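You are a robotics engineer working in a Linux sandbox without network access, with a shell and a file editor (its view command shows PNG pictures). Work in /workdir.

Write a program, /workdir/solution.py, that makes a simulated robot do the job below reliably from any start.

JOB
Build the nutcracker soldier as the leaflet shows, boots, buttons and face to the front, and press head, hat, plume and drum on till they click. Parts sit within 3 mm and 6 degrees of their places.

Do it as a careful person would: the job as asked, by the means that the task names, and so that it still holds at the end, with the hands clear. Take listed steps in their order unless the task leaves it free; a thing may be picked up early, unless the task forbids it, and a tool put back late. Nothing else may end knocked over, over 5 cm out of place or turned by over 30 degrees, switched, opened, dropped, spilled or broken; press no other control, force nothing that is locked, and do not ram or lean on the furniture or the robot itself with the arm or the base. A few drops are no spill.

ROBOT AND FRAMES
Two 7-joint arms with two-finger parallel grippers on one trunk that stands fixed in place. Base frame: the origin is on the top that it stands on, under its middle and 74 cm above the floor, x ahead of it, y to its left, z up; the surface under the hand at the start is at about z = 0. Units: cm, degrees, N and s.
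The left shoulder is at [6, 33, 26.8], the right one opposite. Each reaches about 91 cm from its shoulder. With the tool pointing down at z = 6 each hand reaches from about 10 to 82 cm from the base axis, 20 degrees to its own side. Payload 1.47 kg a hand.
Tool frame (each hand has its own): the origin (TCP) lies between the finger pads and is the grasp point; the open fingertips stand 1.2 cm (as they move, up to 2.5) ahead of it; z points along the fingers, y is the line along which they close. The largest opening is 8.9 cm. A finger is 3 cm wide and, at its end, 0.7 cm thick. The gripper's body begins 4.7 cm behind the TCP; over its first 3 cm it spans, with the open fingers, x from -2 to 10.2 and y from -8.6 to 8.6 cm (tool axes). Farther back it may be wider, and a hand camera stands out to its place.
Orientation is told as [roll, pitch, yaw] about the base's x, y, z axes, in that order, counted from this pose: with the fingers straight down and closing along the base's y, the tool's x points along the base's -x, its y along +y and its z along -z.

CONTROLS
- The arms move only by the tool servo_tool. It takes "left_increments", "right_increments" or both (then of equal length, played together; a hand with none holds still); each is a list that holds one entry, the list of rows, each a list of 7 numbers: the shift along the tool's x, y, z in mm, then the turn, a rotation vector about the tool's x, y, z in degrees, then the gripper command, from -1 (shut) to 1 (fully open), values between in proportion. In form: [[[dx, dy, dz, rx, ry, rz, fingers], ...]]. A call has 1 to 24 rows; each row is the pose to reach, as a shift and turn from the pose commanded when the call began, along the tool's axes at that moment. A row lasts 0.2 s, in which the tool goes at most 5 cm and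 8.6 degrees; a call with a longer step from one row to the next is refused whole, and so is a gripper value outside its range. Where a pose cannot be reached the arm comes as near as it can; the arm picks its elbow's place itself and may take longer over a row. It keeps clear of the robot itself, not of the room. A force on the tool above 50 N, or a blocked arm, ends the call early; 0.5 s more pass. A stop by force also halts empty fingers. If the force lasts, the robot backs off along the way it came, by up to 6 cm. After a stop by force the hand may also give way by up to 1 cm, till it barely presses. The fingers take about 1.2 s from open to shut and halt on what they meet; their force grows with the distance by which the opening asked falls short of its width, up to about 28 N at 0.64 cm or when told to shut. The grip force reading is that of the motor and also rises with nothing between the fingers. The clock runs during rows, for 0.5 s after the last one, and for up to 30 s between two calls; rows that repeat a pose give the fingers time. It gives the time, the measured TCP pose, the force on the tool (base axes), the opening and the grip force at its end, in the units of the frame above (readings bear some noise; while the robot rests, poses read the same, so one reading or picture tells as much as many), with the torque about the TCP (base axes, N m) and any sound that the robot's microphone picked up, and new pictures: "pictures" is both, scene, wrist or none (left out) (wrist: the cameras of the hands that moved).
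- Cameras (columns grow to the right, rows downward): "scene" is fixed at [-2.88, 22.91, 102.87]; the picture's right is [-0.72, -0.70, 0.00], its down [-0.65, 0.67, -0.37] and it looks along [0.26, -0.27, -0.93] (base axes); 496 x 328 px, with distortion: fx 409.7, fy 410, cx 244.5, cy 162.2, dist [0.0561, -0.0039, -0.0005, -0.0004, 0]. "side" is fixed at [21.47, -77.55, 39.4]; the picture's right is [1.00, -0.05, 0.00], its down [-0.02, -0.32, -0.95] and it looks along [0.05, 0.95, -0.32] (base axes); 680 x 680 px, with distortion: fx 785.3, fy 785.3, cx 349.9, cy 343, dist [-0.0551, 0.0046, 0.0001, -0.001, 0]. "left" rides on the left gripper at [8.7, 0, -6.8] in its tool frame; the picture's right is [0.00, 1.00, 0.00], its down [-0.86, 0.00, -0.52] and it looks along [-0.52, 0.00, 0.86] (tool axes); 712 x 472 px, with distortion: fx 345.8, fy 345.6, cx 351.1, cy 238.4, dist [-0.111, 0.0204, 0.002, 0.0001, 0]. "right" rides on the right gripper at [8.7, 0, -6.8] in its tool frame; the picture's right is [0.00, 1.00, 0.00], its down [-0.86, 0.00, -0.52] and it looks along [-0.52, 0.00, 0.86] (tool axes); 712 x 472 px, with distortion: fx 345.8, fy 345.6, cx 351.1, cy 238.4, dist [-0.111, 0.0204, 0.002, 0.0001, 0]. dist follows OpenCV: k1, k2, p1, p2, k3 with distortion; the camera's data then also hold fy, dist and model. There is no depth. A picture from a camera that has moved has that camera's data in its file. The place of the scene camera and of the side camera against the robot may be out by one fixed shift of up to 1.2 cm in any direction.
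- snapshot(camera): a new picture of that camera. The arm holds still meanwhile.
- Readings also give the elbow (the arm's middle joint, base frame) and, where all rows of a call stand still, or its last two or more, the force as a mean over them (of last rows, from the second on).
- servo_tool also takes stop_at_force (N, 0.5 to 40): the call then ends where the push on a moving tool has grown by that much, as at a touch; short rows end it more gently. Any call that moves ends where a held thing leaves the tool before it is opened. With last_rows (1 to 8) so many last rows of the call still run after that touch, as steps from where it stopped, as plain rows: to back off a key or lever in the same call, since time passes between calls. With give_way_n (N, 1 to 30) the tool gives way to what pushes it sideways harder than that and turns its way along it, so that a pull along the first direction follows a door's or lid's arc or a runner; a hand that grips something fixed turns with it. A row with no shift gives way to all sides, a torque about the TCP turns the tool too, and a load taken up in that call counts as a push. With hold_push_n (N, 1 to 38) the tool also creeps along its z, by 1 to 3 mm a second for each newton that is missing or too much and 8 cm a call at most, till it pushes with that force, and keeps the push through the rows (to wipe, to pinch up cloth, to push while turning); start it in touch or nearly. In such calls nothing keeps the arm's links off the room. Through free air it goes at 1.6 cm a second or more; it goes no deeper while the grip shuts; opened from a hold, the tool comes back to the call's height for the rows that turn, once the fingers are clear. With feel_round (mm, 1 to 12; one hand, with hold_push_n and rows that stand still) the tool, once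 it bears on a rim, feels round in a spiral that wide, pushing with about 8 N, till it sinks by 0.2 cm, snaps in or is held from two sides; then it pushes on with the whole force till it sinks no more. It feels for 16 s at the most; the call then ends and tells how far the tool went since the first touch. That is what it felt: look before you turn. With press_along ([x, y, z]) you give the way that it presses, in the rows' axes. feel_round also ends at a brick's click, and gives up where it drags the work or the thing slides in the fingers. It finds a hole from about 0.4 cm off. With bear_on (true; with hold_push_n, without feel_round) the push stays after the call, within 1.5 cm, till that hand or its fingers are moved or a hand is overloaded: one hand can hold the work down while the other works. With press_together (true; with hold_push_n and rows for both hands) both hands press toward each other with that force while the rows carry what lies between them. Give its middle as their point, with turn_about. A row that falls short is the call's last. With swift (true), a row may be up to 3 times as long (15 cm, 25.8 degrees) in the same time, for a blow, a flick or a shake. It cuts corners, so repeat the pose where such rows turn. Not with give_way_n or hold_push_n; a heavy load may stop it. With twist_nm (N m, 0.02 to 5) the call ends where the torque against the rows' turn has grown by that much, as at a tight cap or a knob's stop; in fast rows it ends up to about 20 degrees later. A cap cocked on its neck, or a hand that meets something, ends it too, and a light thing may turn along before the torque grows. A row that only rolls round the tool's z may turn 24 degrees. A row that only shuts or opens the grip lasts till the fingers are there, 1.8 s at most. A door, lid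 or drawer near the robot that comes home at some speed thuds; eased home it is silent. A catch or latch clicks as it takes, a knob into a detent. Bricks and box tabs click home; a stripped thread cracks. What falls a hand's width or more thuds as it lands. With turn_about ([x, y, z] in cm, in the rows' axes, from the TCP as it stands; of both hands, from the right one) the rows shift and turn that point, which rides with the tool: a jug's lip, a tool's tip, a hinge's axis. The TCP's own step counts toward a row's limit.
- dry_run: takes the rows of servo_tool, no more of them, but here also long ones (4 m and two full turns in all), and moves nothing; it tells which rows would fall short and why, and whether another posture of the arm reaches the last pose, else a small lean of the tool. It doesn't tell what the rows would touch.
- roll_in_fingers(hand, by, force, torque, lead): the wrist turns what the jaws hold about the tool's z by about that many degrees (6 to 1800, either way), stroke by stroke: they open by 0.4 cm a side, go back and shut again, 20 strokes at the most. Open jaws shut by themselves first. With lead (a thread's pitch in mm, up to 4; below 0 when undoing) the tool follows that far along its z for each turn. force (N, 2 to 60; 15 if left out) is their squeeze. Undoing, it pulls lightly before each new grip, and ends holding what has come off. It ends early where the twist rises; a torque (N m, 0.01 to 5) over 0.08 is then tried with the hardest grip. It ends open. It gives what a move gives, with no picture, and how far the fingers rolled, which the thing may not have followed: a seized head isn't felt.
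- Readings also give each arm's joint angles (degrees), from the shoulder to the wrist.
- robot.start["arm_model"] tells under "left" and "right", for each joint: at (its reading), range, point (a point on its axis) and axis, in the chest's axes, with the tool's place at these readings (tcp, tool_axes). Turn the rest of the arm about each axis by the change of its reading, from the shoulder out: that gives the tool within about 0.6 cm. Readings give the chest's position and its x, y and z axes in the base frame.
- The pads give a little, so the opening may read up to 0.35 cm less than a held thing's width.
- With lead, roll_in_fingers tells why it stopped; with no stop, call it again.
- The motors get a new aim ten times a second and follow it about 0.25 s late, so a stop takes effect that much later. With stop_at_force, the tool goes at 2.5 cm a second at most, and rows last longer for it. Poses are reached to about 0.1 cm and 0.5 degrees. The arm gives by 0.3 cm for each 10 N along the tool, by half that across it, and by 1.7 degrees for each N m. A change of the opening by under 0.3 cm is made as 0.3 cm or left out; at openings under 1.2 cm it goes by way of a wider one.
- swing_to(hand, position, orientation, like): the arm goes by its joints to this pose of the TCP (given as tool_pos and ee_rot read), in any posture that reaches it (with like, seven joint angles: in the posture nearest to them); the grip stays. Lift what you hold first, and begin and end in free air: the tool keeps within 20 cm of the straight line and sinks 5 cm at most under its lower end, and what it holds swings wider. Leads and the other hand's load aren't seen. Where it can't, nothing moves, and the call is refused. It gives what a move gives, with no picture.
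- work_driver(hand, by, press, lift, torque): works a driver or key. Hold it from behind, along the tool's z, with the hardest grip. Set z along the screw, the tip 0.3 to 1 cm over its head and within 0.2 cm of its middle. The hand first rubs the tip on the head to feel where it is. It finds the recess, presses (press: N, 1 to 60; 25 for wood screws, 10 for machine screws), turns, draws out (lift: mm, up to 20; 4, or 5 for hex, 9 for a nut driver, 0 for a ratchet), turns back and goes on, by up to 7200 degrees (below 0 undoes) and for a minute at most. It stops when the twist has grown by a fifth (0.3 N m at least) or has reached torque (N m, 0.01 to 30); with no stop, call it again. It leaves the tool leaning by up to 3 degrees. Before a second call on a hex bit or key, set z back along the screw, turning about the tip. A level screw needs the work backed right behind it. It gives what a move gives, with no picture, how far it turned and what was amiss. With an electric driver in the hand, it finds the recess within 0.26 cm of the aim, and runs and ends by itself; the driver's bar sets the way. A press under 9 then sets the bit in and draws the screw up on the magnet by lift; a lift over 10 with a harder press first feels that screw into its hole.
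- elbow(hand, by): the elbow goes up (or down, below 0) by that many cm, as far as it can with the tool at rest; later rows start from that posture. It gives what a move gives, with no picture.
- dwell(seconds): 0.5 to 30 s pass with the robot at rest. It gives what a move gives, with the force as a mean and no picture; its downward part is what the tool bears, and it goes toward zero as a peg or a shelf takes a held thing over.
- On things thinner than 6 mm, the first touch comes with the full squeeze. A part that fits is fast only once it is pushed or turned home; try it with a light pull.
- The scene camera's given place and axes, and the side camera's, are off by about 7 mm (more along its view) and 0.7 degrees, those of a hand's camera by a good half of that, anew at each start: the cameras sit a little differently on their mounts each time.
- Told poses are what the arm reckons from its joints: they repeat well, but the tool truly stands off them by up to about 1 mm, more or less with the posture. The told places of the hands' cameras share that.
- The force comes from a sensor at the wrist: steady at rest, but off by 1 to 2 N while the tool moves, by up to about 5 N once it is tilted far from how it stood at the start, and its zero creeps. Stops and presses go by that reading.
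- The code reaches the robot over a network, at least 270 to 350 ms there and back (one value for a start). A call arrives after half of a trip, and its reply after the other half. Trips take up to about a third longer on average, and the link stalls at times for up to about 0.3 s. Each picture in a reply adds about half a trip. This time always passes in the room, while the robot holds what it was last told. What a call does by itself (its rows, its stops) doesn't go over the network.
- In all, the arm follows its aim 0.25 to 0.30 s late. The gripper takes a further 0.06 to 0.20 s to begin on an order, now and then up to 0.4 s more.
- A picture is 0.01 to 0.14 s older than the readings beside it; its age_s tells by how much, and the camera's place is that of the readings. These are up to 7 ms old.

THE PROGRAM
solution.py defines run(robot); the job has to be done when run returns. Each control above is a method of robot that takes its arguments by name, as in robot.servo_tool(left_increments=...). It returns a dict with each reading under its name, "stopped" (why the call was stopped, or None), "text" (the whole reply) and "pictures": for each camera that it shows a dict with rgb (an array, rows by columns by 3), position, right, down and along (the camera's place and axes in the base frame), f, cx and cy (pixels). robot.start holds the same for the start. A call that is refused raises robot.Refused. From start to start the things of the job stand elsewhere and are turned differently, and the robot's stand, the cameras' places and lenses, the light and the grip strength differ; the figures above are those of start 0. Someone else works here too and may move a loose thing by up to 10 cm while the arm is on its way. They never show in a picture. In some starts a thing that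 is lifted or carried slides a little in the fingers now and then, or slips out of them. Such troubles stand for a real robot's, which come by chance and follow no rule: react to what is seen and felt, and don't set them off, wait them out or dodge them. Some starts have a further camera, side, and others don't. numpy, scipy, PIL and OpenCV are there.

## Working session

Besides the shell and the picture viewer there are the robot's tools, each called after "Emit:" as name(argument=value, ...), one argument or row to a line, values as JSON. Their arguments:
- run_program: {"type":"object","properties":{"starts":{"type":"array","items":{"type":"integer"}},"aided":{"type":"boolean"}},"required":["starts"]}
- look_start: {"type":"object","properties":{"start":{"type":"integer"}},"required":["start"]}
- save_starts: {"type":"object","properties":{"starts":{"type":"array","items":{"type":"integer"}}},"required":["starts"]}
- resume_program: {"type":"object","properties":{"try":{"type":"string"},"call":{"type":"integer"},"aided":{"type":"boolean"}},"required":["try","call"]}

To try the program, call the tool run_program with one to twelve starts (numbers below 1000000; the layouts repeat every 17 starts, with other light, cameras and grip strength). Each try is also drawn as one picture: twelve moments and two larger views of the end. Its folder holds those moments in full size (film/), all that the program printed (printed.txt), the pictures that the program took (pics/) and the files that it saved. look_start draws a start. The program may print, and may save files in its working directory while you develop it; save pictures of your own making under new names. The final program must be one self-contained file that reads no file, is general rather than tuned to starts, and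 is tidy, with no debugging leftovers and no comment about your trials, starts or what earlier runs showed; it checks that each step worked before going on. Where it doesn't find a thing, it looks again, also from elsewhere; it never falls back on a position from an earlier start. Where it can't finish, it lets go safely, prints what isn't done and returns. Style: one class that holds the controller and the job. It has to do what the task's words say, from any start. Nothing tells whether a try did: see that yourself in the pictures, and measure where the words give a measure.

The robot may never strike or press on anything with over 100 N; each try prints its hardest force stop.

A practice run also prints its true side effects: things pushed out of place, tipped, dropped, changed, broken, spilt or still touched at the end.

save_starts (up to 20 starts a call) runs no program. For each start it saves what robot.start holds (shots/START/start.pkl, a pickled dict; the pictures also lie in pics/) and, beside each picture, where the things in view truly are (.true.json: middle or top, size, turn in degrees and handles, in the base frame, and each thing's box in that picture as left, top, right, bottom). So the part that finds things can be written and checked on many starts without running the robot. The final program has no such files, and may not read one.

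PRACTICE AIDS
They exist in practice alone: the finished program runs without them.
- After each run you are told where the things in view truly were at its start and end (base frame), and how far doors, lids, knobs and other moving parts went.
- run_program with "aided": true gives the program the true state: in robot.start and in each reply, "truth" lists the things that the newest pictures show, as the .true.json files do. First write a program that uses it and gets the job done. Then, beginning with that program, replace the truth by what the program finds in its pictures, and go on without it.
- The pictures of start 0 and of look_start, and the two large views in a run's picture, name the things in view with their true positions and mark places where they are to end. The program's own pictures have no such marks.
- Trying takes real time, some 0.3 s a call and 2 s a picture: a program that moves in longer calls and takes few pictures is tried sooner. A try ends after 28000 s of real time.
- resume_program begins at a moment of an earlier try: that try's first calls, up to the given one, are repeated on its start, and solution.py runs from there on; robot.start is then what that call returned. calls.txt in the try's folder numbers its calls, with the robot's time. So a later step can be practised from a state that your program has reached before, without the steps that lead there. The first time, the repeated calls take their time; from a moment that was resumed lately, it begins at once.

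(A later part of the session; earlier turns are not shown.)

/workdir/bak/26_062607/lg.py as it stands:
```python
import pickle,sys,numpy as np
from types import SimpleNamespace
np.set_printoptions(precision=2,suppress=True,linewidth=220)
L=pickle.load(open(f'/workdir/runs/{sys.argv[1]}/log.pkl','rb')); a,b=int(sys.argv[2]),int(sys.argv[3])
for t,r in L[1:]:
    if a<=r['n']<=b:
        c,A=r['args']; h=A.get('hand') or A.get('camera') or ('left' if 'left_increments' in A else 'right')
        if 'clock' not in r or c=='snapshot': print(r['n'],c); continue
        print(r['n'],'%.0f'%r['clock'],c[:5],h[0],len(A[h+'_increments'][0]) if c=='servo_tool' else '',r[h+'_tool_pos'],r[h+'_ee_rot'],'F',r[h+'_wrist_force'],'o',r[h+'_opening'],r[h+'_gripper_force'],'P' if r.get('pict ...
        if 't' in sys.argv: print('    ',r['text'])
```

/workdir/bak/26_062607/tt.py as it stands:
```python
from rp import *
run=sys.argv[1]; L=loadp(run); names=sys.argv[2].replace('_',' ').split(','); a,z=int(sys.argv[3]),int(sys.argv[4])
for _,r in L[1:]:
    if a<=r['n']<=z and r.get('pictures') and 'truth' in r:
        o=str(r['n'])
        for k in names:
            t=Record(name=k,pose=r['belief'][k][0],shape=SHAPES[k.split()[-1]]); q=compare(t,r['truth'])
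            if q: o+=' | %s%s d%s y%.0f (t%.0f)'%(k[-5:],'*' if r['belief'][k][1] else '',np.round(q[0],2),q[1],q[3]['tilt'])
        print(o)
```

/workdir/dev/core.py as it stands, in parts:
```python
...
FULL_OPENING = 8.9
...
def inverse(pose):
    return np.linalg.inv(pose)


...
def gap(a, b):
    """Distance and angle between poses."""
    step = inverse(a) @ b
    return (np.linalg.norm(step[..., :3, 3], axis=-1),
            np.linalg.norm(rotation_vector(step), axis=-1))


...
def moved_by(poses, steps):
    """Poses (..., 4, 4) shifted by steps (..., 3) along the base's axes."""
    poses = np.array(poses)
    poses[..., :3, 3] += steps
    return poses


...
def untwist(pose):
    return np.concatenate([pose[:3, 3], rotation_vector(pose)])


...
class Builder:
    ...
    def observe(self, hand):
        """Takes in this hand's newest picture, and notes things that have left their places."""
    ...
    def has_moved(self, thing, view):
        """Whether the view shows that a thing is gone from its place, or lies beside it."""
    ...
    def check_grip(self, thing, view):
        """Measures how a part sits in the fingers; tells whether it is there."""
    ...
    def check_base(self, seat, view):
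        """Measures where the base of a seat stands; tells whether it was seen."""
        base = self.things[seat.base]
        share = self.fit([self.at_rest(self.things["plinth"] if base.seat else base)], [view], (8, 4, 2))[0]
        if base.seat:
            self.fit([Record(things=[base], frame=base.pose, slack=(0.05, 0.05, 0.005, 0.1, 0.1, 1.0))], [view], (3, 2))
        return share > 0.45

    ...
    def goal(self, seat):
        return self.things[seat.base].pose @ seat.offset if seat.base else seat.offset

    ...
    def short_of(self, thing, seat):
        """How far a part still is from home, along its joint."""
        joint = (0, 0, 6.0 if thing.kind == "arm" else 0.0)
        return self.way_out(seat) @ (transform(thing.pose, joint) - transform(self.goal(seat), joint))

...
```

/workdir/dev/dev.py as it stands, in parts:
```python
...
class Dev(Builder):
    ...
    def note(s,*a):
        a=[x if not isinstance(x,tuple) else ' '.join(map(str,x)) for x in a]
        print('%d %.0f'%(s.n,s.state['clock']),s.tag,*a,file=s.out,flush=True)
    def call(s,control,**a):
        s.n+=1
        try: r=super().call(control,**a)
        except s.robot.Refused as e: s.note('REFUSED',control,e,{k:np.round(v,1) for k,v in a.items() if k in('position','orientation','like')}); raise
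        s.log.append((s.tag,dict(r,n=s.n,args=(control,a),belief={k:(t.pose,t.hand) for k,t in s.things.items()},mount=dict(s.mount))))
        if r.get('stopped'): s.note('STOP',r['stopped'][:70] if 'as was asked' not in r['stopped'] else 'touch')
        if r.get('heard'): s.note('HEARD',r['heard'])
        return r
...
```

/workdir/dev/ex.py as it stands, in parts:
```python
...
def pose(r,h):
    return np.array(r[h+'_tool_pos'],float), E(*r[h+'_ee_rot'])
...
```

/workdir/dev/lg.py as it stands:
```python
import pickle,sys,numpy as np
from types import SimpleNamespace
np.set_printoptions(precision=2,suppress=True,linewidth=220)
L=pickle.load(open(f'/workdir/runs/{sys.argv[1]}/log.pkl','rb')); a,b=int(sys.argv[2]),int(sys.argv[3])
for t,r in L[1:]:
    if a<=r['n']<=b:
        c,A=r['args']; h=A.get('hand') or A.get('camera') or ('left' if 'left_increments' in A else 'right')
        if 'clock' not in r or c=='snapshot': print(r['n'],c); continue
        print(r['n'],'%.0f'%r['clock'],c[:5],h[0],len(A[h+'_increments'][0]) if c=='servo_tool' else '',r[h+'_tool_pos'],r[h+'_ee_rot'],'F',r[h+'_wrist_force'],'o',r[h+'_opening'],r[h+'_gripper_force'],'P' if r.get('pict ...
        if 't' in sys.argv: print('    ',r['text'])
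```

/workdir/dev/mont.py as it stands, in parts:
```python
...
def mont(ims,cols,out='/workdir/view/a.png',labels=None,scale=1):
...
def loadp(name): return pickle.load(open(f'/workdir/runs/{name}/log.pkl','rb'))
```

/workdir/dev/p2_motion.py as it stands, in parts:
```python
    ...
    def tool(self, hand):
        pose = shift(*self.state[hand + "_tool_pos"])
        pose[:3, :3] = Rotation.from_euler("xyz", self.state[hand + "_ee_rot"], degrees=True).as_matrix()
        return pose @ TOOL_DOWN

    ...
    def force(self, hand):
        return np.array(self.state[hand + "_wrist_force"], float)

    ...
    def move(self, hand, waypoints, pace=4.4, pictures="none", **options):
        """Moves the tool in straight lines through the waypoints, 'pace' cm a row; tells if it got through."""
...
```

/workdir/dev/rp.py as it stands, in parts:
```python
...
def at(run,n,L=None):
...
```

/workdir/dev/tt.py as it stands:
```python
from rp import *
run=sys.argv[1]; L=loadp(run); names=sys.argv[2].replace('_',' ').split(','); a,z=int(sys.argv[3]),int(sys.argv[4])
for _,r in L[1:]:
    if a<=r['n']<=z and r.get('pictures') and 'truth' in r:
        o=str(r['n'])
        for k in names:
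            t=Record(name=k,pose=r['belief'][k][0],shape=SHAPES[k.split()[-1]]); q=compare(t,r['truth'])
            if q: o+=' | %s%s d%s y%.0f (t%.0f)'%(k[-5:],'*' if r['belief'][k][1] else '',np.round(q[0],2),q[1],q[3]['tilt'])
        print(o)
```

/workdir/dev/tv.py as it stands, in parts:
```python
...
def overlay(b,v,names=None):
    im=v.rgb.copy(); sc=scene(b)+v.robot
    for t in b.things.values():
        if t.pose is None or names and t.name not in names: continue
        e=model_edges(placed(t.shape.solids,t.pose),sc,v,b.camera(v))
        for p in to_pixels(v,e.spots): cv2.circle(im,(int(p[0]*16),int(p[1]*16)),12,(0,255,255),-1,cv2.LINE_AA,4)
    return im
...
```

```bash
cd /workdir/dev; export OMP_NUM_THREADS=1 OPENBLAS_NUM_THREADS=1; cat > tr2.py <<'E'
from rp import *
run=sys.argv[1]; L=loadp(run); key=sys.argv[2].split(','); a,z=int(sys.argv[3]),int(sys.argv[4]); last=None
for _,r in L[1:]:
    if a<=r['n']<=z and r.get('pictures') and 'truth' in r:
        o=''
        for t in r['truth']:
            if any(k in t['name'] for k in key): o+=' | %s %s y%s t%s'%(t['name'][-4:],t.get('middle'),t.get('turn'),t.get('tilt'))
        if o!=last: print(r['n'],o)
        last=o
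E
python - <<'E'
from rp import *
L=loadp('010_start12'); r=[r for _,r in L[1:] if r['n']==143][0]; print([t for t in r['truth'] if 'arm' in t['name'] or 'coat' in t['name']])
E
grep -n "def compare" -A22 tv.py
```

```text
[{'name': 'soldier coat', 'centre': [38.0, 0.1, 12.7], 'size': [5.2, 5.2, 7.7], 'yaw': 1.0, 'tilt': 0, 'foot_top_z': [8.8, 16.5]}, {'name': 'soldier arm', 'centre': [35.3, 0.0, 11.6], 'size': [3.3, 1.7, 7.4], 'yaw': -179.0, 'tilt': 1, 'foot_top_z': [7.8, 15.3]}, {'name': 'soldier arm', 'centre': [40.6, 0.1, 11.6], 'size': [3.3, 1.7, 7.4], 'yaw': 0.0, 'tilt': 0, 'foot_top_z': [7.9, 15.3]}]
9:def compare(t,T):
10-    k=t.name.split()[-1]; c=centre(t); C=[q for q in T if kind_of(q['name'])==k]
11-    if not C: return None
12-    q=min(C,key=lambda q:np.linalg.norm(c[:2]-q['centre'][:2])); d=c-q['centre']
13-    if k in('leaflet','glass','tin'): d[2]=0
14-    dy=0 if t.shape.turns_freely else wrap(np.degrees(np.arctan2(t.pose[1,0],t.pose[0,0]))-q['yaw'])
15-    return d,dy,angle_between(t.pose[:3,2],Z)-q['tilt'],q
16-def scene(b): return [one for t in b.opaque() for one in placed(t.shape.solids,t.pose)]
17-def overlay(b,v,names=None):
18-    im=v.rgb.copy(); sc=scene(b)+v.robot
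19-    for t in b.things.values():
20-        if t.pose is None or names and t.name not in names: continue
21-        e=model_edges(placed(t.shape.solids,t.pose),sc,v,b.camera(v))
22-        for p in to_pixels(v,e.spots): cv2.circle(im,(int(p[0]*16),int(p[1]*16)),12,(0,255,255),-1,cv2.LINE_AA,4)
23-    return im
24-def load(name,tags=('survey',)):
25-    L=loadp(name); b=Builder(Record(start=L[0][1])); V=[]
26-    for t,r in L:
27-        if t in tags:
28-            for h,p in r.get('pictures',{}).items(): b.state=r; V.append(b.view_from(h,p))
29-    return b,V
30-if __name__=='__main__':
31-  for s in sys.argv[1:]:
```

```bash
cd /workdir/dev; export OMP_NUM_THREADS=1 OPENBLAS_NUM_THREADS=1; sed -i "s/t.get('middle'),t.get('turn')/t.get('centre'),t.get('yaw')/" tr2.py; python tr2.py 010_start12 arm,coat 105 240 | cut -c1-150; echo; python tr2.py 010_start5 arm,coat 85 170 | cut -c1-150; python rp.py 010_start12 one_arm 141 143 156 158
```

```text
107  | coat [38.0, 0.0, 12.7] y1.0 t0 |  arm [32.2, 0.0, 12.8] y-179.0 t0 |  arm [46.2, 11.4, 3.7] y32.0 t0
108  | coat [38.0, 0.0, 12.7] y1.0 t0 |  arm [33.3, 0.0, 11.7] y-180.0 t0 |  arm [46.2, 11.4, 3.7] y32.0 t0
109  | coat [38.2, 0.1, 12.7] y1.0 t1 |  arm [34.2, 0.0, 11.7] y-180.0 t1 |  arm [46.2, 11.4, 3.7] y32.0 t0
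110  | coat [38.1, 0.1, 12.7] y1.0 t1 |  arm [34.6, 0.1, 11.7] y-180.0 t1 |  arm [46.2, 11.4, 3.7] y32.0 t0
111  | coat [38.1, 0.1, 12.7] y1.0 t1 |  arm [35.0, 0.1, 11.7] y-180.0 t1 |  arm [46.2, 11.4, 3.7] y32.0 t0
112  | coat [38.2, 0.1, 12.7] y1.0 t1 |  arm [35.5, 0.0, 11.7] y-180.0 t1 |  arm [46.2, 11.4, 3.7] y32.0 t0
115  | coat [38.0, 0.1, 12.7] y1.0 t0 |  arm [35.4, 0.0, 11.6] y-179.0 t1 |  arm [46.2, 11.4, 3.7] y32.0 t0
131  | coat [38.0, 0.1, 12.7] y1.0 t0 |  arm [35.4, 0.0, 11.6] y-179.0 t1 |  arm [43.8, 0.2, 12.9] y2.0 t0
132  | coat [38.0, 0.1, 12.7] y1.0 t0 |  arm [35.4, 0.0, 11.6] y-179.0 t1 |  arm [42.7, 0.1, 11.7] y1.0 t0
133  | coat [38.0, 0.1, 12.7] y1.0 t0 |  arm [35.4, 0.0, 11.6] y-179.0 t1 |  arm [42.7, 0.1, 11.8] y1.0 t0
134  | coat [38.0, 0.1, 12.7] y0.0 t1 |  arm [35.3, 0.0, 11.6] y-179.0 t1 |  arm [41.9, 0.0, 11.7] y0.0 t0
135  | coat [37.9, 0.1, 12.7] y0.0 t1 |  arm [35.3, 0.0, 11.6] y-179.0 t1 |  arm [41.5, 0.1, 11.7] y0.0 t0
136  | coat [37.8, 0.1, 12.7] y0.0 t1 |  arm [35.2, 0.0, 11.6] y-179.0 t2 |  arm [41.0, 0.1, 11.7] y0.0 t0
137  | coat [37.8, 0.1, 12.7] y1.0 t2 |  arm [35.2, 0.1, 11.6] y-179.0 t3 |  arm [40.5, 0.1, 11.7] y0.0 t0
142  | coat [38.0, 0.1, 12.7] y1.0 t0 |  arm [35.3, 0.0, 11.6] y-179.0 t1 |  arm [40.6, 0.1, 11.6] y0.0 t0
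157  | coat [38.1, 0.2, 12.7] y-5.0 t1 |  arm [35.4, 0.2, 11.6] y177.0 t5 |  arm [40.7, 0.0, 11.6] y-6.0 t1
168  | coat [38.0, 0.1, 12.7] y-3.0 t1 |  arm [35.4, 0.1, 11.6] y179.0 t5 |  arm [40.7, 0.1, 11.6] y-4.0 t3
179  | coat [38.0, 0.1, 12.7] y-1.0 t0 |  arm [35.4, 0.0, 11.6] y179.0 t3 |  arm [40.7, 0.1, 11.6] y-2.0 t4
194  | coat [38.0, 0.0, 12.7] y3.0 t0 |  arm [35.4, -0.3, 11.6] y-176.0 t3 |  arm [40.7, 0.1, 11.6] y1.0 t1
209  | coat [38.0, 0.1, 12.7] y-2.0 t0 |  arm [35.4, 0.0, 11.6] y179.0 t4 |  arm [40.7, -0.1, 11.6] y-3.0 t2
220  | coat [38.1, 0.1, 12.7] y-1.0 t0 |  arm [35.4, 0.0, 11.6] y-179.0 t1 |  arm [40.7, -0.1, 11.6] y-2.0 t3
231  | coat [38.1, 0.0, 12.7] y-1.0 t0 |  arm [35.4, 0.0, 11.6] y179.0 t1 |  arm [40.7, -0.2, 11.6] y-3.0 t3

86  | coat [36.2, -1.1, 12.7] y-51.0 t0 |  arm [39.9, -5.7, 12.8] y-50.0 t0 |  arm [17.7, 17.1, 3.7] y-109.0 t0
87  | coat [36.2, -1.1, 12.7] y-51.0 t0 |  arm [39.2, -4.7, 11.6] y-50.0 t0 |  arm [17.7, 17.1, 3.7] y-109.0 t0
88  | coat [36.1, -1.0, 12.7] y-51.0 t1 |  arm [38.7, -4.0, 11.7] y-49.0 t0 |  arm [17.7, 17.1, 3.7] y-109.0 t0
89  | coat [36.1, -1.0, 12.7] y-50.0 t1 |  arm [38.5, -3.7, 11.7] y-49.0 t0 |  arm [17.7, 17.1, 3.7] y-109.0 t0
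90  | coat [36.0, -0.9, 12.7] y-50.0 t1 |  arm [38.1, -3.4, 11.7] y-48.0 t0 |  arm [17.7, 17.1, 3.7] y-109.0 t0
91  | coat [36.1, -1.0, 12.7] y-50.0 t1 |  arm [37.9, -3.0, 11.7] y-48.0 t0 |  arm [17.7, 17.1, 3.7] y-109.0 t0
94  | coat [36.2, -1.1, 12.7] y-50.0 t0 |  arm [37.9, -3.1, 11.6] y-48.0 t1 |  arm [17.7, 17.1, 3.7] y-109.0 t0
107  | coat [36.2, -1.1, 12.7] y-50.0 t0 |  arm [37.9, -3.1, 11.6] y-48.0 t1 |  arm [32.5, 3.5, 12.9] y129.0 t0
108  | coat [36.2, -1.1, 12.7] y-50.0 t0 |  arm [37.9, -3.1, 11.6] y-48.0 t1 |  arm [33.2, 2.5, 11.7] y130.0 t0
109  | coat [36.2, -1.1, 12.7] y-50.0 t0 |  arm [37.9, -3.1, 11.6] y-48.0 t1 |  arm [33.2, 2.4, 11.7] y131.0 t0
110  | coat [36.4, -1.2, 12.7] y-50.0 t1 |  arm [38.1, -3.2, 11.6] y-48.0 t2 |  arm [33.7, 1.8, 11.8] y131.0 t0
111  | coat [36.4, -1.3, 12.7] y-50.0 t1 |  arm [38.1, -3.3, 11.6] y-48.0 t2 |  arm [34.0, 1.5, 11.7] y131.0 t0
112  | coat [36.3, -1.3, 12.7] y-50.0 t1 |  arm [38.1, -3.2, 11.6] y-48.0 t2 |  arm [34.2, 1.1, 11.7] y131.0 t0
113  | coat [36.4, -1.4, 12.7] y-50.0 t2 |  arm [38.2, -3.4, 11.6] y-48.0 t3 |  arm [34.5, 0.8, 11.8] y131.0 t0
114  | coat [36.2, -1.0, 12.7] y-50.0 t0 |  arm [37.9, -3.1, 11.6] y-48.0 t1 |  arm [33.1, 2.4, 11.7] y131.0 t0
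115  | coat [36.2, -1.0, 12.7] y-50.0 t0 |  arm [37.9, -3.1, 11.6] y-48.0 t1 |  arm [33.2, 2.4, 11.8] y131.0 t1
116  | coat [36.4, -1.2, 12.7] y-50.0 t2 |  arm [38.2, -3.2, 11.6] y-48.0 t3 |  arm [33.7, 1.8, 11.8] y131.0 t1
117  | coat [36.4, -1.4, 12.7] y-50.0 t2 |  arm [38.2, -3.3, 11.6] y-48.0 t3 |  arm [33.9, 1.5, 11.8] y131.0 t1
118  | coat [36.2, -1.0, 12.7] y-50.0 t0 |  arm [37.9, -3.1, 11.6] y-48.0 t1 |  arm [33.2, 2.5, 11.8] y131.0 t1
119  | coat [36.2, -1.0, 12.7] y-50.0 t0 |  arm [37.9, -3.1, 11.6] y-48.0 t1 |  arm [33.2, 2.5, 11.7] y131.0 t1
120  | coat [36.2, -1.1, 12.7] y-50.0 t0 |  arm [38.0, -3.1, 11.6] y-48.0 t1 |  arm [33.6, 1.8, 11.7] y131.0 t1
121  | coat [36.3, -1.2, 12.7] y-50.0 t1 |  arm [38.1, -3.2, 11.6] y-48.0 t2 |  arm [33.9, 1.5, 11.7] y131.0 t1
122  | coat [36.2, -1.1, 12.7] y-50.0 t1 |  arm [38.0, -3.1, 11.6] y-48.0 t2 |  arm [34.2, 1.2, 11.7] y131.0 t1
123  | coat [36.3, -1.2, 12.7] y-49.0 t1 |  arm [38.0, -3.2, 11.6] y-48.0 t2 |  arm [34.5, 0.9, 11.7] y131.0 t1
128  | coat [36.2, -1.1, 12.7] y-50.0 t0 |  arm [38.0, -3.1, 11.6] y-48.0 t2 |  arm [34.4, 0.9, 11.6] y131.0 t0
146  | coat [36.2, -1.1, 12.7] y-50.0 t0 |  arm [38.0, -3.1, 11.6] y-48.0 t2 |  arm [34.4, 0.9, 11.6] y131.0 t1
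158  | coat [36.2, -1.1, 12.7] y-50.0 t0 |  arm [38.0, -3.1, 11.6] y-48.0 t2 |  arm [34.4, 1.0, 11.6] y130.0 t1
169  | coat [36.2, -1.1, 12.7] y-53.0 t0 |  arm [37.9, -3.2, 11.6] y-51.0 t3 |  arm [34.5, 1.0, 11.6] y130.0 t2Traceback (most recent call last):
  File "/workdir/dev/rp.py", line 33, in <module>
    ims.append(shot(b,v,c,None if not os.environ.get('RAW') else [],half,max(1,round(230/half)))); q=compare(t,r['truth']) if 'truth' in r else None
               ~~~~^^^^^^^^^^^^^^^^^^^^^^^^^^^^^^^^^^^^^^^^^^^^^^^^^^^^^^^^^^^^^^^^^^^^^^^^^^^^^
  File "/workdir/dev/rp.py", line 22, in shot
    im,M=crop(b,v,(255*(v.rgb/255)**gamma).astype('u1'),point,half,scale); sc=scene(b)+v.robot
                        ^^^^^
AttributeError: 'NoneType' object has no attribute 'rgb'
```

View /workdir/view/a.png

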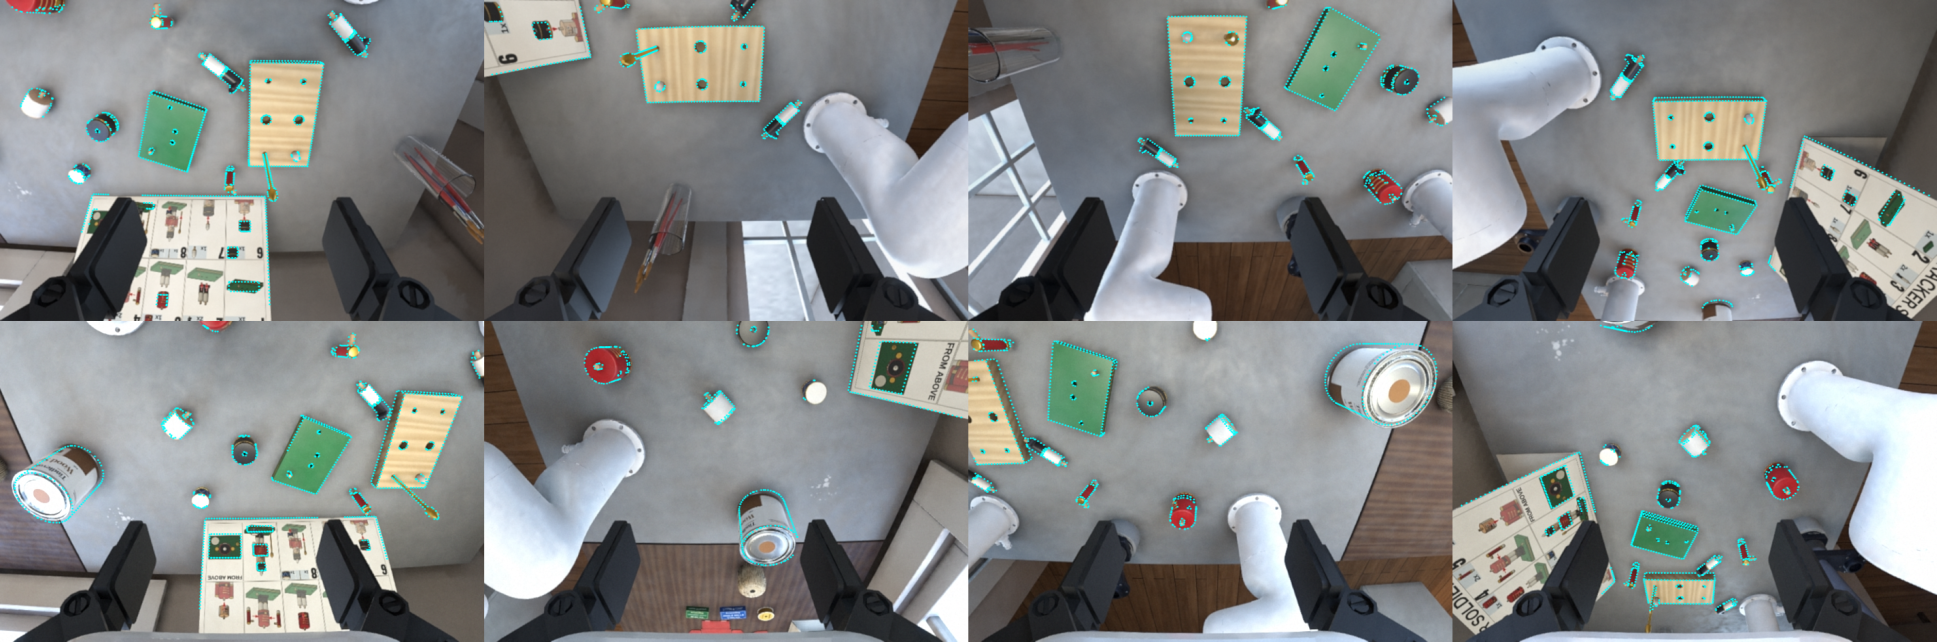

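```bash
cd /workdir/dev; export OMP_NUM_THREADS=1 OPENBLAS_NUM_THREADS=1; python tt.py 010_start12 one_leg,other_leg,plinth 17 170 | cut -c1-190 | awk 'NR<24 || NR%5==0'; python tt.py 010_start5 one_leg,other_leg,plinth 17 60 | cut -c1-190
```

```text
17 | e leg d[ 0.01 -0.01 -0.06] y-1 (t67) | r leg d[0.12 0.04 0.  ] y2 (t0) | linth d[ 0.05 -0.02 -0.05] y-0 (t0)
19 | e leg d[ 0.01 -0.04  0.03] y-0 (t67) | r leg d[0.12 0.04 0.  ] y2 (t0) | linth d[ 0.05 -0.02 -0.05] y-0 (t0)
20 | e leg d[-0.01 -0.02  0.02] y-0 (t67) | r leg d[0.12 0.04 0.  ] y2 (t0) | linth d[ 0.05 -0.02 -0.05] y-0 (t0)
24 | e leg* d[ 0.05 -0.    0.06] y9 (t0) | r leg d[0.12 0.04 0.  ] y2 (t0) | linth d[ 0.05 -0.02 -0.05] y-0 (t0)
25 | e leg* d[ 0.04 -0.04  0.03] y10 (t0) | r leg d[0.12 0.04 0.  ] y2 (t0) | linth d[-0.02  0.02 -0.04] y-0 (t0)
27 | e leg* d[ 0.01 -0.04  0.  ] y9 (t1) | r leg d[0.12 0.04 0.  ] y2 (t0) | linth d[-0.01  0.05 -0.03] y-1 (t0)
28 | e leg* d[ 0.02 -0.03  0.  ] y10 (t1) | r leg d[0.12 0.04 0.  ] y2 (t0) | linth d[-0.01  0.07 -0.03] y-0 (t0)
29 | e leg* d[ 0.03 -0.02  0.06] y8 (t1) | r leg d[0.12 0.04 0.  ] y2 (t0) | linth d[-0.01  0.06 -0.02] y-0 (t0)
34 | e leg d[ 0.06 -0.    0.03] y9 (t0) | r leg d[0.12 0.04 0.  ] y2 (t0) | linth d[-0.08 -0.04 -0.02] y-1 (t0)
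35 | e leg d[ 0.06 -0.    0.03] y9 (t0) | r leg d[0.12 0.04 0.  ] y2 (t0) | linth d[-0.08 -0.04 -0.02] y-1 (t0)
37 | e leg d[0.02 0.05 0.05] y0 (t0) | r leg d[0.12 0.04 0.  ] y2 (t0) | linth d[-0.04  0.01 -0.02] y-0 (t0)
38 | e leg d[0.02 0.03 0.06] y0 (t0) | r leg d[0.12 0.04 0.  ] y2 (t0) | linth d[-0.04  0.01 -0.02] y-0 (t0)
45 | e leg d[-0.    0.05  0.03] y-0 (t0) | r leg d[0.12 0.04 0.  ] y2 (t0) | linth d[-0.04  0.01 -0.02] y-0 (t0)
46 | e leg d[-0.    0.05  0.03] y-0 (t0) | r leg d[0.12 0.04 0.  ] y2 (t0) | linth d[-0.04  0.01 -0.02] y-0 (t0)
50 | e leg d[0.03 0.08 0.03] y-0 (t0) | r leg d[0.12 0.04 0.  ] y2 (t0) | linth d[-0.01  0.04 -0.02] y-0 (t0)
51 | e leg d[0.03 0.08 0.03] y-0 (t0) | r leg d[0.12 0.04 0.  ] y2 (t0) | linth d[-0.01  0.04 -0.02] y-0 (t0)
53 | e leg d[0.03 0.08 0.03] y-0 (t0) | r leg d[0.04 0.01 0.01] y-0 (t0) | linth d[-0.01  0.04 -0.02] y-0 (t0)
54 | e leg d[0.03 0.08 0.03] y-0 (t0) | r leg d[0.05 0.02 0.01] y0 (t0) | linth d[-0.01  0.04 -0.02] y-0 (t0)
59 | e leg d[0.03 0.08 0.03] y-0 (t0) | r leg* d[ 0.04  0.04 -0.04] y-0 (t0) | linth d[-0.01  0.04 -0.02] y-0 (t0)
60 | e leg d[0.05 0.02 0.03] y-0 (t0) | r leg* d[0.02 0.01 0.03] y-1 (t0) | linth d[ 0.   -0.02 -0.02] y-0 (t0)
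62 | e leg d[-0.05  0.01  0.02] y-0 (t0) | r leg* d[ 0.01 -0.02 -0.  ] y-1 (t0) | linth d[ 0.01 -0.03 -0.03] y-0 (t0)
63 | e leg d[-0.04 -0.02  0.02] y-0 (t0) | r leg* d[-0.04 -0.01 -0.  ] y-1 (t0) | linth d[ 0.01 -0.06 -0.03] y-0 (t0)
65 | e leg d[ 0.06 -0.03  0.02] y-0 (t0) | r leg* d[0.03 0.06 0.08] y-1 (t0) | linth d[ 0.02 -0.06 -0.03] y-0 (t0)
68 | e leg d[ 0.04 -0.    0.02] y-0 (t0) | r leg* d[-0.03  0.    0.03] y-1 (t0) | linth d[-0.   -0.04 -0.04] y-0 (t0)
78 | e leg d[ 0.04 -0.12  0.01] y-0 (t0) | r leg d[ 0.04 -0.1   0.01] y-1 (t0) | linth d[ 0.1  -0.15 -0.04] y-0 (t0)
88 | e leg d[0.02 0.04 0.  ] y-0 (t0) | r leg d[0.04 0.08 0.  ] y1 (t0) | linth d[ 0.08  0.02 -0.05] y-0 (t0)
97 | e leg d[0.03 0.03 0.  ] y-0 (t0) | r leg d[0.05 0.05 0.  ] y1 (t0) | linth d[ 0.09 -0.   -0.05] y-0 (t0)
109 | e leg d[-0.04 -0.05  0.02] y-1 (t1) | r leg d[-0.02  0.01  0.02] y0 (t1) | linth d[ 0.02 -0.07 -0.03] y-1 (t0)
116 | e leg d[-0.04 -0.05  0.02] y-0 (t0) | r leg d[-0.02  0.01  0.02] y0 (t0) | linth d[ 0.02 -0.07 -0.03] y-1 (t0)
131 | e leg d[-0.04  0.07  0.03] y1 (t0) | r leg d[-0.02  0.1   0.02] y1 (t0) | linth d[ 0.02  0.04 -0.03] y-0 (t0)
136 | e leg d[0.12 0.11 0.03] y-1 (t1) | r leg d[0.15 0.18 0.03] y0 (t1) | linth d[ 0.08  0.1  -0.02] y-1 (t0)
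146 | e leg d[-0.07  0.06  0.04] y-0 (t0) | r leg d[-0.04  0.1   0.03] y1 (t0) | linth d[-0.    0.04 -0.01] y-1 (t0)
158 | e leg d[-0.05  0.17  0.04] y-4 (t0) | r leg d[-0.03  0.01  0.04] y5 (t1) | linth d[-0.09  0.04 -0.01] y0 (t0)
17 | e leg d[-0.03  0.08  0.07] y0 (t77) | r leg d[-0.02  0.05  0.  ] y1 (t0) | linth d[ 0.01  0.04 -0.05] y0 (t0)
19 | e leg d[-0.04  0.06  0.01] y1 (t77) | r leg d[-0.02  0.05  0.  ] y1 (t0) | linth d[ 0.01  0.04 -0.05] y0 (t0)
20 | e leg d[-0.05  0.04  0.04] y0 (t77) | r leg d[-0.02  0.05  0.  ] y1 (t0) | linth d[ 0.01  0.04 -0.05] y0 (t0)
26 | e leg* d[-0.01  0.02  0.04] y1 (t0) | r leg d[-0.02  0.05  0.  ] y1 (t0) | linth d[ 0.01  0.04 -0.05] y0 (t0)
27 | e leg* d[ 0.01 -0.03  0.02] y-1 (t0) | r leg d[-0.02  0.05  0.  ] y1 (t0) | linth d[-0.02  0.03 -0.05] y0 (t0)
32 | e leg d[ 0.03 -0.01 -0.  ] y0 (t0) | r leg d[-0.02  0.05  0.  ] y1 (t0) | linth d[-0.01  0.03 -0.05] y0 (t0)
33 | e leg d[ 0.03 -0.01 -0.  ] y0 (t0) | r leg d[-0.02  0.05  0.  ] y1 (t0) | linth d[-0.01  0.03 -0.05] y0 (t0)
34 | e leg d[ 0.05  0.01 -0.01] y-2 (t0) | r leg d[-0.02  0.05  0.  ] y1 (t0) | linth d[ 0.02  0.03 -0.06] y0 (t0)
36 | e leg d[ 0.05  0.01 -0.01] y-2 (t0) | r leg d[-0.02  0.05  0.  ] y1 (t0) | linth d[ 0.02  0.03 -0.06] y0 (t0)
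38 | e leg d[ 0.05  0.01 -0.01] y-2 (t0) | r leg d[-0.03  0.03  0.01] y-1 (t0) | linth d[ 0.02  0.03 -0.06] y0 (t0)
39 | e leg d[ 0.05  0.01 -0.01] y-2 (t0) | r leg d[-0.04  0.03  0.01] y-1 (t0) | linth d[ 0.02  0.03 -0.06] y0 (t0)
43 | e leg d[ 0.05  0.01 -0.01] y-2 (t0) | r leg* d[-0.03 -0.03  0.07] y-1 (t1) | linth d[ 0.02  0.03 -0.06] y0 (t0)
44 | e leg d[ 0.   -0.01 -0.01] y-3 (t0) | r leg* d[-0.03 -0.04  0.04] y-1 (t0) | linth d[-0.03  0.02 -0.06] y0 (t0)
46 | e leg d[ 0.01  0.01 -0.01] y-3 (t0) | r leg* d[-0.   -0.03  0.02] y-2 (t0) | linth d[-0.02  0.03 -0.06] y0 (t0)
47 | e leg d[ 0.    0.02 -0.01] y-2 (t0) | r leg* d[ 0.   -0.02 -0.01] y-1 (t0) | linth d[-0.03  0.04 -0.06] y0 (t0)
52 | e leg d[-0.09  0.01 -0.01] y-2 (t0) | r leg d[-0.09  0.06 -0.01] y-1 (t0) | linth d[-0.12  0.04 -0.06] y0 (t0)
53 | e leg d[-0.09  0.01 -0.01] y-2 (t0) | r leg d[-0.09  0.06 -0.01] y-1 (t0) | linth d[-0.12  0.04 -0.06] y0 (t0)
54 | e leg d[ 0.01 -0.   -0.01] y-2 (t0) | r leg d[-0.    0.06 -0.01] y-3 (t0) | linth d[-0.01  0.02 -0.06] y0 (t0)
58 | e leg d[ 0.01 -0.   -0.01] y-2 (t0) | r leg d[-0.    0.06 -0.01] y-3 (t0) | linth d[-0.01  0.02 -0.06] y0 (t0)
60 | e leg d[ 0.01 -0.   -0.01] y-2 (t0) | r leg d[-0.    0.06 -0.01] y-3 (t0) | linth d[-0.01  0.02 -0.06] y0 (t0)
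```

```bash
cd /workdir/dev; export OMP_NUM_THREADS=1 OPENBLAS_NUM_THREADS=1; python lg.py 010_start5 265 272; python lg.py 010_start5 181 184; cat > t1.py <<'E'
from rp import *
L=loadp('010_start5'); ims=[]
for n in (269,270,271,183,228):
    try: b,v,r=at('010_start5',n,L)
    except Exception as e: print(n,e); continue
    if v is None: continue
    print(n,b.has_moved(b.things['hat'],v)); ims.append(overlay(b,v))
mont(ims,2)
E
python t1.py
```

```text
265 793 servo r 8 [30.92, 5.12, 20.3] [-0.3, 29.7, 129.9] F [-0.6, -1.4, -1.4] o 2.76 0.0   
266 795 servo r 4 [30.85, 5.21, 32.88] [-0.1, 29.8, 130.1] F [-0.7, -1.3, -1.5] o 2.76 0.0   
267 801 swing r  [28.72, 0.03, 32.81] [0.0, -31.8, 13.7] F [-1.3, -1.1, 1.7] o 2.76 0.0   
268 803 servo r 4 [28.72, 0.02, 20.49] [0.2, -31.5, 13.9] F [-1.2, -1.2, 1.5] o 2.76 0.0 P  
269 805 servo r 4 [28.73, -0.01, 32.86] [0.3, -31.5, 13.9] F [-1.1, -1.1, 1.3] o 2.76 0.0   
270 811 swing r  [30.0, -7.08, 32.79] [-0.1, -31.6, 63.8] F [-0.9, -0.1, 2.8] o 2.76 0.0   
271 812 servo r 4 [29.98, -7.11, 23.3] [-0.1, -31.6, 63.9] F [-1.1, 0.1, 2.7] o 2.76 0.0 P  
272 816 servo r 4 [30.01, -7.11, 32.81] [-0.1, -31.6, 63.9] F [-1.0, -0.1, 2.8] o 2.76 0.0   
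181 538 servo l 9 [35.67, -8.57, 20.69] [0.0, -31.6, 64.7] F [0.7, 0.8, 0.9] o 2.76 0.1 P  
182 542 servo l 2 [35.65, -8.56, 20.69] [0.0, -31.6, 64.7] F [0.7, 0.6, 0.8] o 3.28 0.0   
183 547 servo l 16 [39.17, -4.45, 22.56] [0.9, -0.3, 134.1] F [-0.5, 0.4, 0.0] o 3.28 0.0 P  
184 553 servo l 23 [28.76, -5.78, 23.48] [-0.3, -31.6, 15.2] F [1.3, 0.3, 0.0] o 3.28 0.2 P  
271 False
183 False
228 False
```

View /workdir/view/a.png

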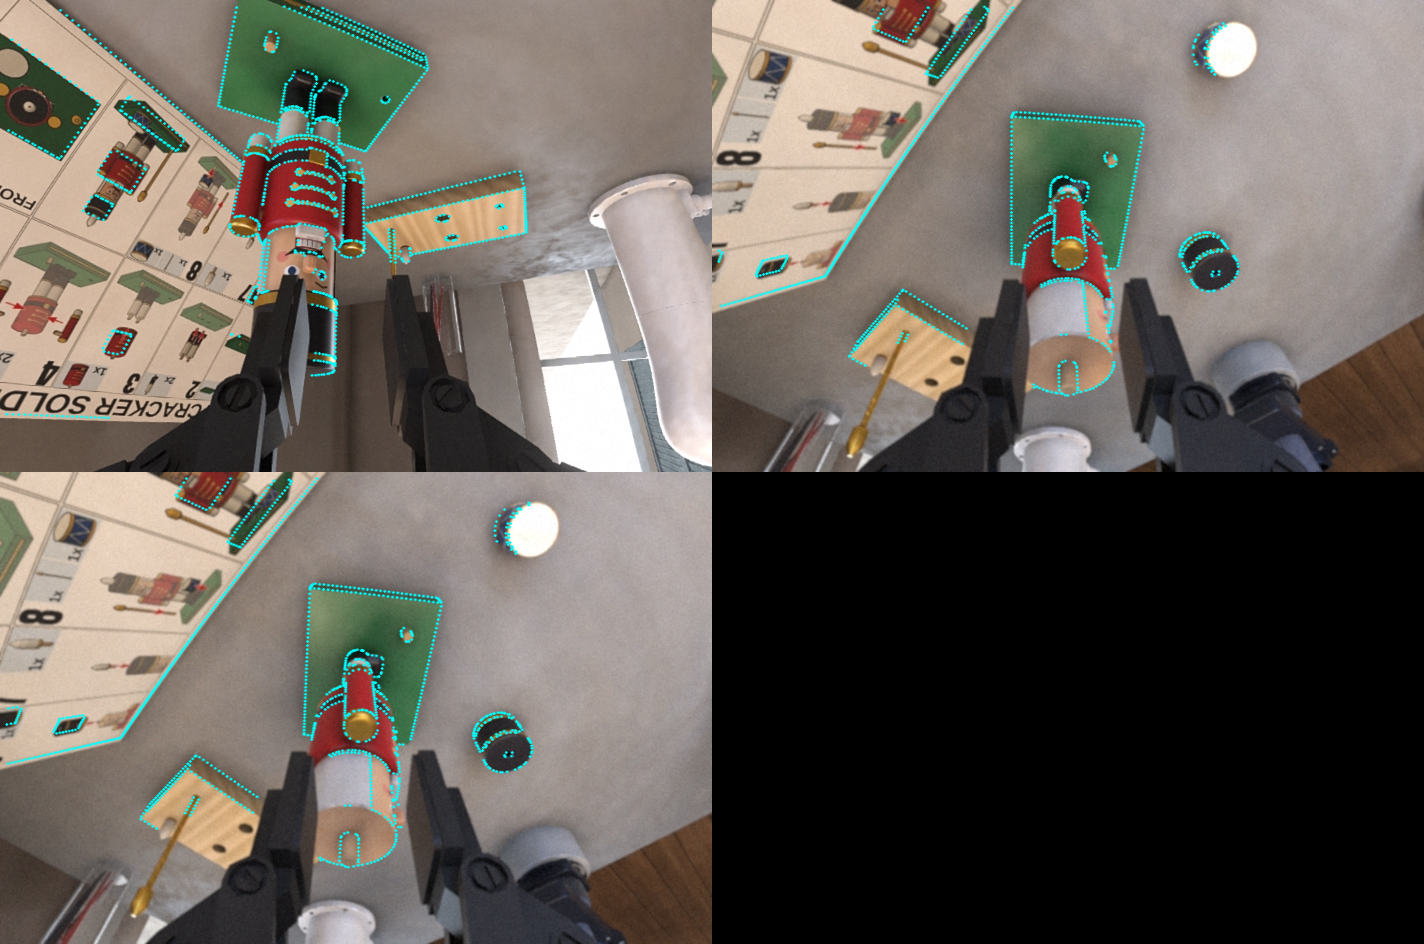

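```bash
cd /workdir/dev; ls ../runs/010_start12/cp* | tr '\n' ' '; cp ../solution.py stub.py; cat stub.py; cat > x1.py <<'E'
from dev import *
import dev
class X1(Dev):
    def lower_in(s,thing,seat,home):
        hand=thing.hand
        for off,fr in (((0.1,0,0),2),((0,-0.2,0),3),((-0.25,0.2,0),4),((0,0,0),2)):
            h=moved_by(home,off); p0=s.things['plinth'].pose.copy()
            s.move(hand,[moved_by(h,(seat.depth+0.4)*Z)],pace=0.3)
            s.move(hand,[moved_by(h,(seat.depth-0.45)*Z)],pace=0.15,stop_at_force=3)
            s.note('first',off,s.tool(hand)[:3,3]-home[:3,3],s.force(hand))
            f=float(np.clip(2*s.asked[hand]/FULL_OPENING-1,-1,1))
            r=s.call('servo_tool',**{hand+'_increments':[[[0,0,0,0,0,0,f]]*3]},hold_push_n=6,feel_round=fr,press_along=(s.tool(hand)[:3,:3].T@-Z).tolist(),pictures='none')
            s.aim[hand]=s.tool(hand)
            s.note('felt',s.tool(hand)[:3,3]-home[:3,3],gap(home,s.tool(hand))[1],s.force(hand),[l for l in r['text'].split('\n') if not l.startswith(('left_','right_','chest','clock'))], [k for k in r if not k.startswith(('left_','right_','chest'))])
            s.move(hand,[moved_by(s.aim[hand],(seat.depth+0.4-s.short_of(thing,seat))*Z)],pace=0.3,pictures='wrist')
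            v=s.observe(hand); s.check_grip(thing,v); s.check_base(seat,v)
            s.note('after',untwist(inverse(p0)@s.things['plinth'].pose),untwist(inverse(thing.taken)@thing.grip))
            home=s.goal(seat)@inverse(thing.grip)
        raise SystemError
def run(robot): dev.run(robot,X1)
E
echo "import sys; sys.path.insert(0,'/workdir/dev')
from x1 import run" > ../solution.py; echo "010_start12 17" > resume.txt; grep -n "" ../runs/010_start12/calls.txt | sed -n 15,20p
```

```text
../runs/010_start12/cp116.pkl ../runs/010_start12/cp14.pkl ../runs/010_start12/cp143.pkl ../runs/010_start12/cp147.pkl ../runs/010_start12/cp158.pkl ../runs/010_start12/cp169.pkl ../runs/010_start12/cp180.pkl ../runs/010_start12/cp195.pkl ../runs/010_start12/cp199.pkl ../runs/010_start12/cp210.pkl ../runs/010_start12/cp221.pkl ../runs/010_start12/cp232.pkl ../runs/010_start12/cp247.pkl ../runs/010_start12/cp258.pkl ../runs/010_start12/cp266.pkl ../runs/010_start12/cp277.pkl ../runs/010_start12/cp292.pkl ../runs/010_start12/cp303.pkl ../runs/010_start12/cp311.pkl ../runs/010_start12/cp326.pkl ../runs/010_start12/cp35.pkl ../runs/010_start12/cp46.pkl ../runs/010_start12/cp78.pkl ../runs/010_start12/cp95.pkl import sys
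sys.path.insert(0,'/workdir/dev')
from dev import run
15:15 69.9 s swing_to
16:16 71.9 s servo_tool
17:17 75.5 s servo_tool
18:18 79.8 s servo_tool
19:19 82.9 s servo_tool
20:20 85.1 s servo_tool
```

```bash
cd /workdir/dev; echo "010_start12 14" > resume.txt
```

```text
(no output)
```

Emit:
resume_program(
  try="010_start12",
  call=14,
  aided=true,
)

```text
start 12: the program ran to its end; ended at 158 s after 28 calls; force stops 0; side effects: nc leg0 is still touched; picture: runs/011_start12/film.png
truly, at the start (base frame, cm): nutcracker plinth middle [38.0, -0.9, 1.6], turned 2.0 degrees; booted leg middle [30.1, 18.5, 2.8], turned 41.0 degrees; booted leg middle [52.9, 33.1, 4.8], turned 140.0 degrees; soldier coat middle [21.5, -7.9, 3.9], turned -105.0 degrees; soldier arm middle [21.3, 34.7, 3.7], turned -50.0 degrees; soldier arm middle [46.2, 11.4, 3.7], turned 32.0 degrees; gilt staff middle [43.7, 24.1, 8.3], turned -90.0 degrees; soldier head middle [17.4, -16.4, 2.6], turned -105.0 degrees; soldier hat middle [45.2, -12.6, 1.9], turned -88.0 degrees; hat plume middle [43.5, 30.0, 3.2], turned -90.0 degrees; toy drum middle [26.6, -20.9, 1.4], turned -83.0 degrees; art brush middle [44.8, 56.5, 12.5], turned 5.0 degrees; art brush middle [45.5, 55.5, 12.6], turned 8.0 degrees; art brush middle [44.0, 53.2, 12.6], turned -72.0 degrees; art brush middle [45.0, 53.8, 12.6], turned -40.0 degrees; tall glass middle [43.3, 55.1, 7.5], turned -90.0 degrees
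truly, at the end (base frame, cm): nutcracker plinth middle [38.0, -1.4, 2.4], turned -1.0 degrees; booted leg middle [39.3, -0.4, 7.0], turned -9.0 degrees; booted leg middle [52.9, 33.1, 4.8], turned 140.0 degrees; soldier coat middle [21.5, -7.9, 3.9], turned -105.0 degrees; soldier arm middle [21.3, 34.7, 3.7], turned -50.0 degrees; soldier arm middle [46.2, 11.4, 3.7], turned 32.0 degrees; gilt staff middle [43.7, 24.1, 8.3], turned -90.0 degrees; soldier head middle [17.4, -16.4, 2.6], turned -105.0 degrees; soldier hat middle [45.2, -12.6, 1.9], turned -88.0 degrees; hat plume middle [43.5, 30.0, 3.2], turned -90.0 degrees; toy drum middle [26.6, -20.9, 1.4], turned -83.0 degrees; nutcracker leaflet middle [63.1, 8.0, 13.3], turned -93.0 degrees; drying rack middle [36.5, 27.0, 1.2], turned -90.0 degrees; wood stain tin middle [41.5, -44.0, 5.9], turned -105.0 degrees
Traceback (most recent call last):
  File "/workdir/dev/dev.py", line 39, in run
    b.build()
    ~~~~~~~^^
  File "/workdir/dev/core.py", line 1960, in build
    self.work_on(thing, seats)
    ~~~~~~~~~~~~^^^^^^^^^^^^^^
  File "/workdir/dev/core.py", line 1924, in work_on
    self.deliver(thing, plan.seat)
    ~~~~~~~~~~~~^^^^^^^^^^^^^^^^^^
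  File "/workdir/dev/core.py", line 1833, in deliver
    if not thing.hand or self.put(thing, [seat]):
                         ~~~~~~~~^^^^^^^^^^^^^^^
  File "/workdir/dev/core.py", line 1811, in put
    if (self.slide_in if sideways else self.lower_in)(thing, seat, home):
       ~~~~~~~~~~~~~~~~~~~~~~~~~~~~~~~~~~~~~~~~~~~~~~^^^^^^^^^^^^^^^^^^^
  File "/workdir/dev/x1.py", line 19, in lower_in
    raise SystemError
SystemError

clock 157 real 149
```

```bash
cd /workdir/runs; ls -d 011*; cut -c1-600 011*/notes.txt
```

```text
011_start12
17 67 one leg plan right plinth 2.6 [ -0.29  -1.62   4.9  -90.39 108.16  37.44]
19 74 one leg inspect 0.01 0.2 []
24 87 one leg line True True [ 1.18 -0.03  4.06  0.02  0.33 -0.15] [-0.06  0.03 -0.03  0.19  0.16 -0.  ]
25 90 one leg line True True [0.05 0.03 1.7  0.2  0.31 1.78] [-0.06  0.05 -0.03  0.36  0.15  1.69]
26 91 one leg line True True [-0.    0.05  1.69  0.1  -0.22 -0.58] [-0.06  0.05 -0.03  0.42  0.1   0.79]
28 95 one leg STOP touch
28 95 one leg first 0.1 0 0 [0.1  0.01 1.2 ] [0.8 0.  0.8]
29 98 one leg STOP stopped in row 3 (right hand): it sank and bears again, or is held fro
29 98 one leg felt [0.15 0.12 0.02] 0.9667989110200937 [0.3 0.  1. ] ["right joints allow a turn about the tool's z of: [140.0, -210.0]", 'the right tool went since the first touch: [0.03, 0.03, -1.17]', 'stopped in row 3 (right hand): it sank and bears again, or is held from two sides; the commanded pose is now the measured one'] ['stopped', 'text', 'clock', "right joints allow a turn about the tool's z of", 'the right tool went since the first touch', 'stopped in row 3 (right hand)', 'truth', 'pictures']
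30 101 one leg after [ 0.2   0.15 -0.01 -0.02  0.01  0.15] [-0.07  0.04 -0.01  0.33  0.13 -0.2 ]
32 105 one leg STOP touch
32 105 one leg first 0 -0.2 0 [ 0.05 -0.11  1.21] [0.2 0.2 1. ]
33 123 one leg felt [ 0.07 -0.48  0.01] 1.0369141042738643 [2.2 0.8 6.3] ["right joints allow a turn about the tool's z of: [130.0, -210.0]", 'the right tool went since the first touch: [0.02, -0.3, -0.03]'] ['stopped', 'text', 'clock', "right joints allow a turn about the tool's z of", 'the right tool went since the first touch', 'truth', 'pictures']
34 126 one leg after [-0.07 -0.16 -0.   -0.   -0.   -0.17] [-0.06  0.04 -0.    0.14  0.28 -0.1 ]
36 129 one leg STOP touch
36 129 one leg first -0.25 0.2 0 [-0.34  0.23  1.33] [ 0.7 -0.1  1.2]
37 147 one leg felt [-0.25  0.02  1.27] 0.6142131487360483 [1.5 0.5 6.7] ["right joints allow a turn about the tool's z of: [130.0, -210.0]", 'the right tool went since the first touch: [0.12, -0.19, -0.05]'] ['stopped', 'text', 'clock', "right joints allow a turn about the tool's z of", 'the right tool went since the first touch', 'truth', 'pictures']
38 148 one leg after [ 0.04 -0.06  0.   -0.   -0.01 -2.21] [-0.06  0.03  0.01  0.23  0.89  0.08]
40 152 one leg STOP touch
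40 152 one leg first 0 0 0 [-0.13 -0.03  1.28] [ 0.7 -0.2  0.9]
41 156 one leg STOP stopped in row 3 (right hand): it sank and bears again, or is held fro
41 156 one leg felt [-0.04 -0.06  0.63] 0.7556849269437921 [-0.4  0.3  1.3] ["right joints allow a turn about the tool's z of: [140.0, -210.0]", 'the right tool went since the first touch: [0.07, -0.07, -0.63]', 'stopped in row 3 (right hand): it sank and bears again, or is held from two sides; the commanded pose is now the measured one'] ['stopped', 'text', 'clock', "right joints allow a turn about the tool's z of", 'the right tool went since the first touch', 'stopped in row 3 (right hand)', 'truth', 'pictures']
42 157 one leg after [-0.18  0.02  0.   -0.    0.   -0.44] [-0.08  0.    0.44 -4.49  0.89 -7.64]
```

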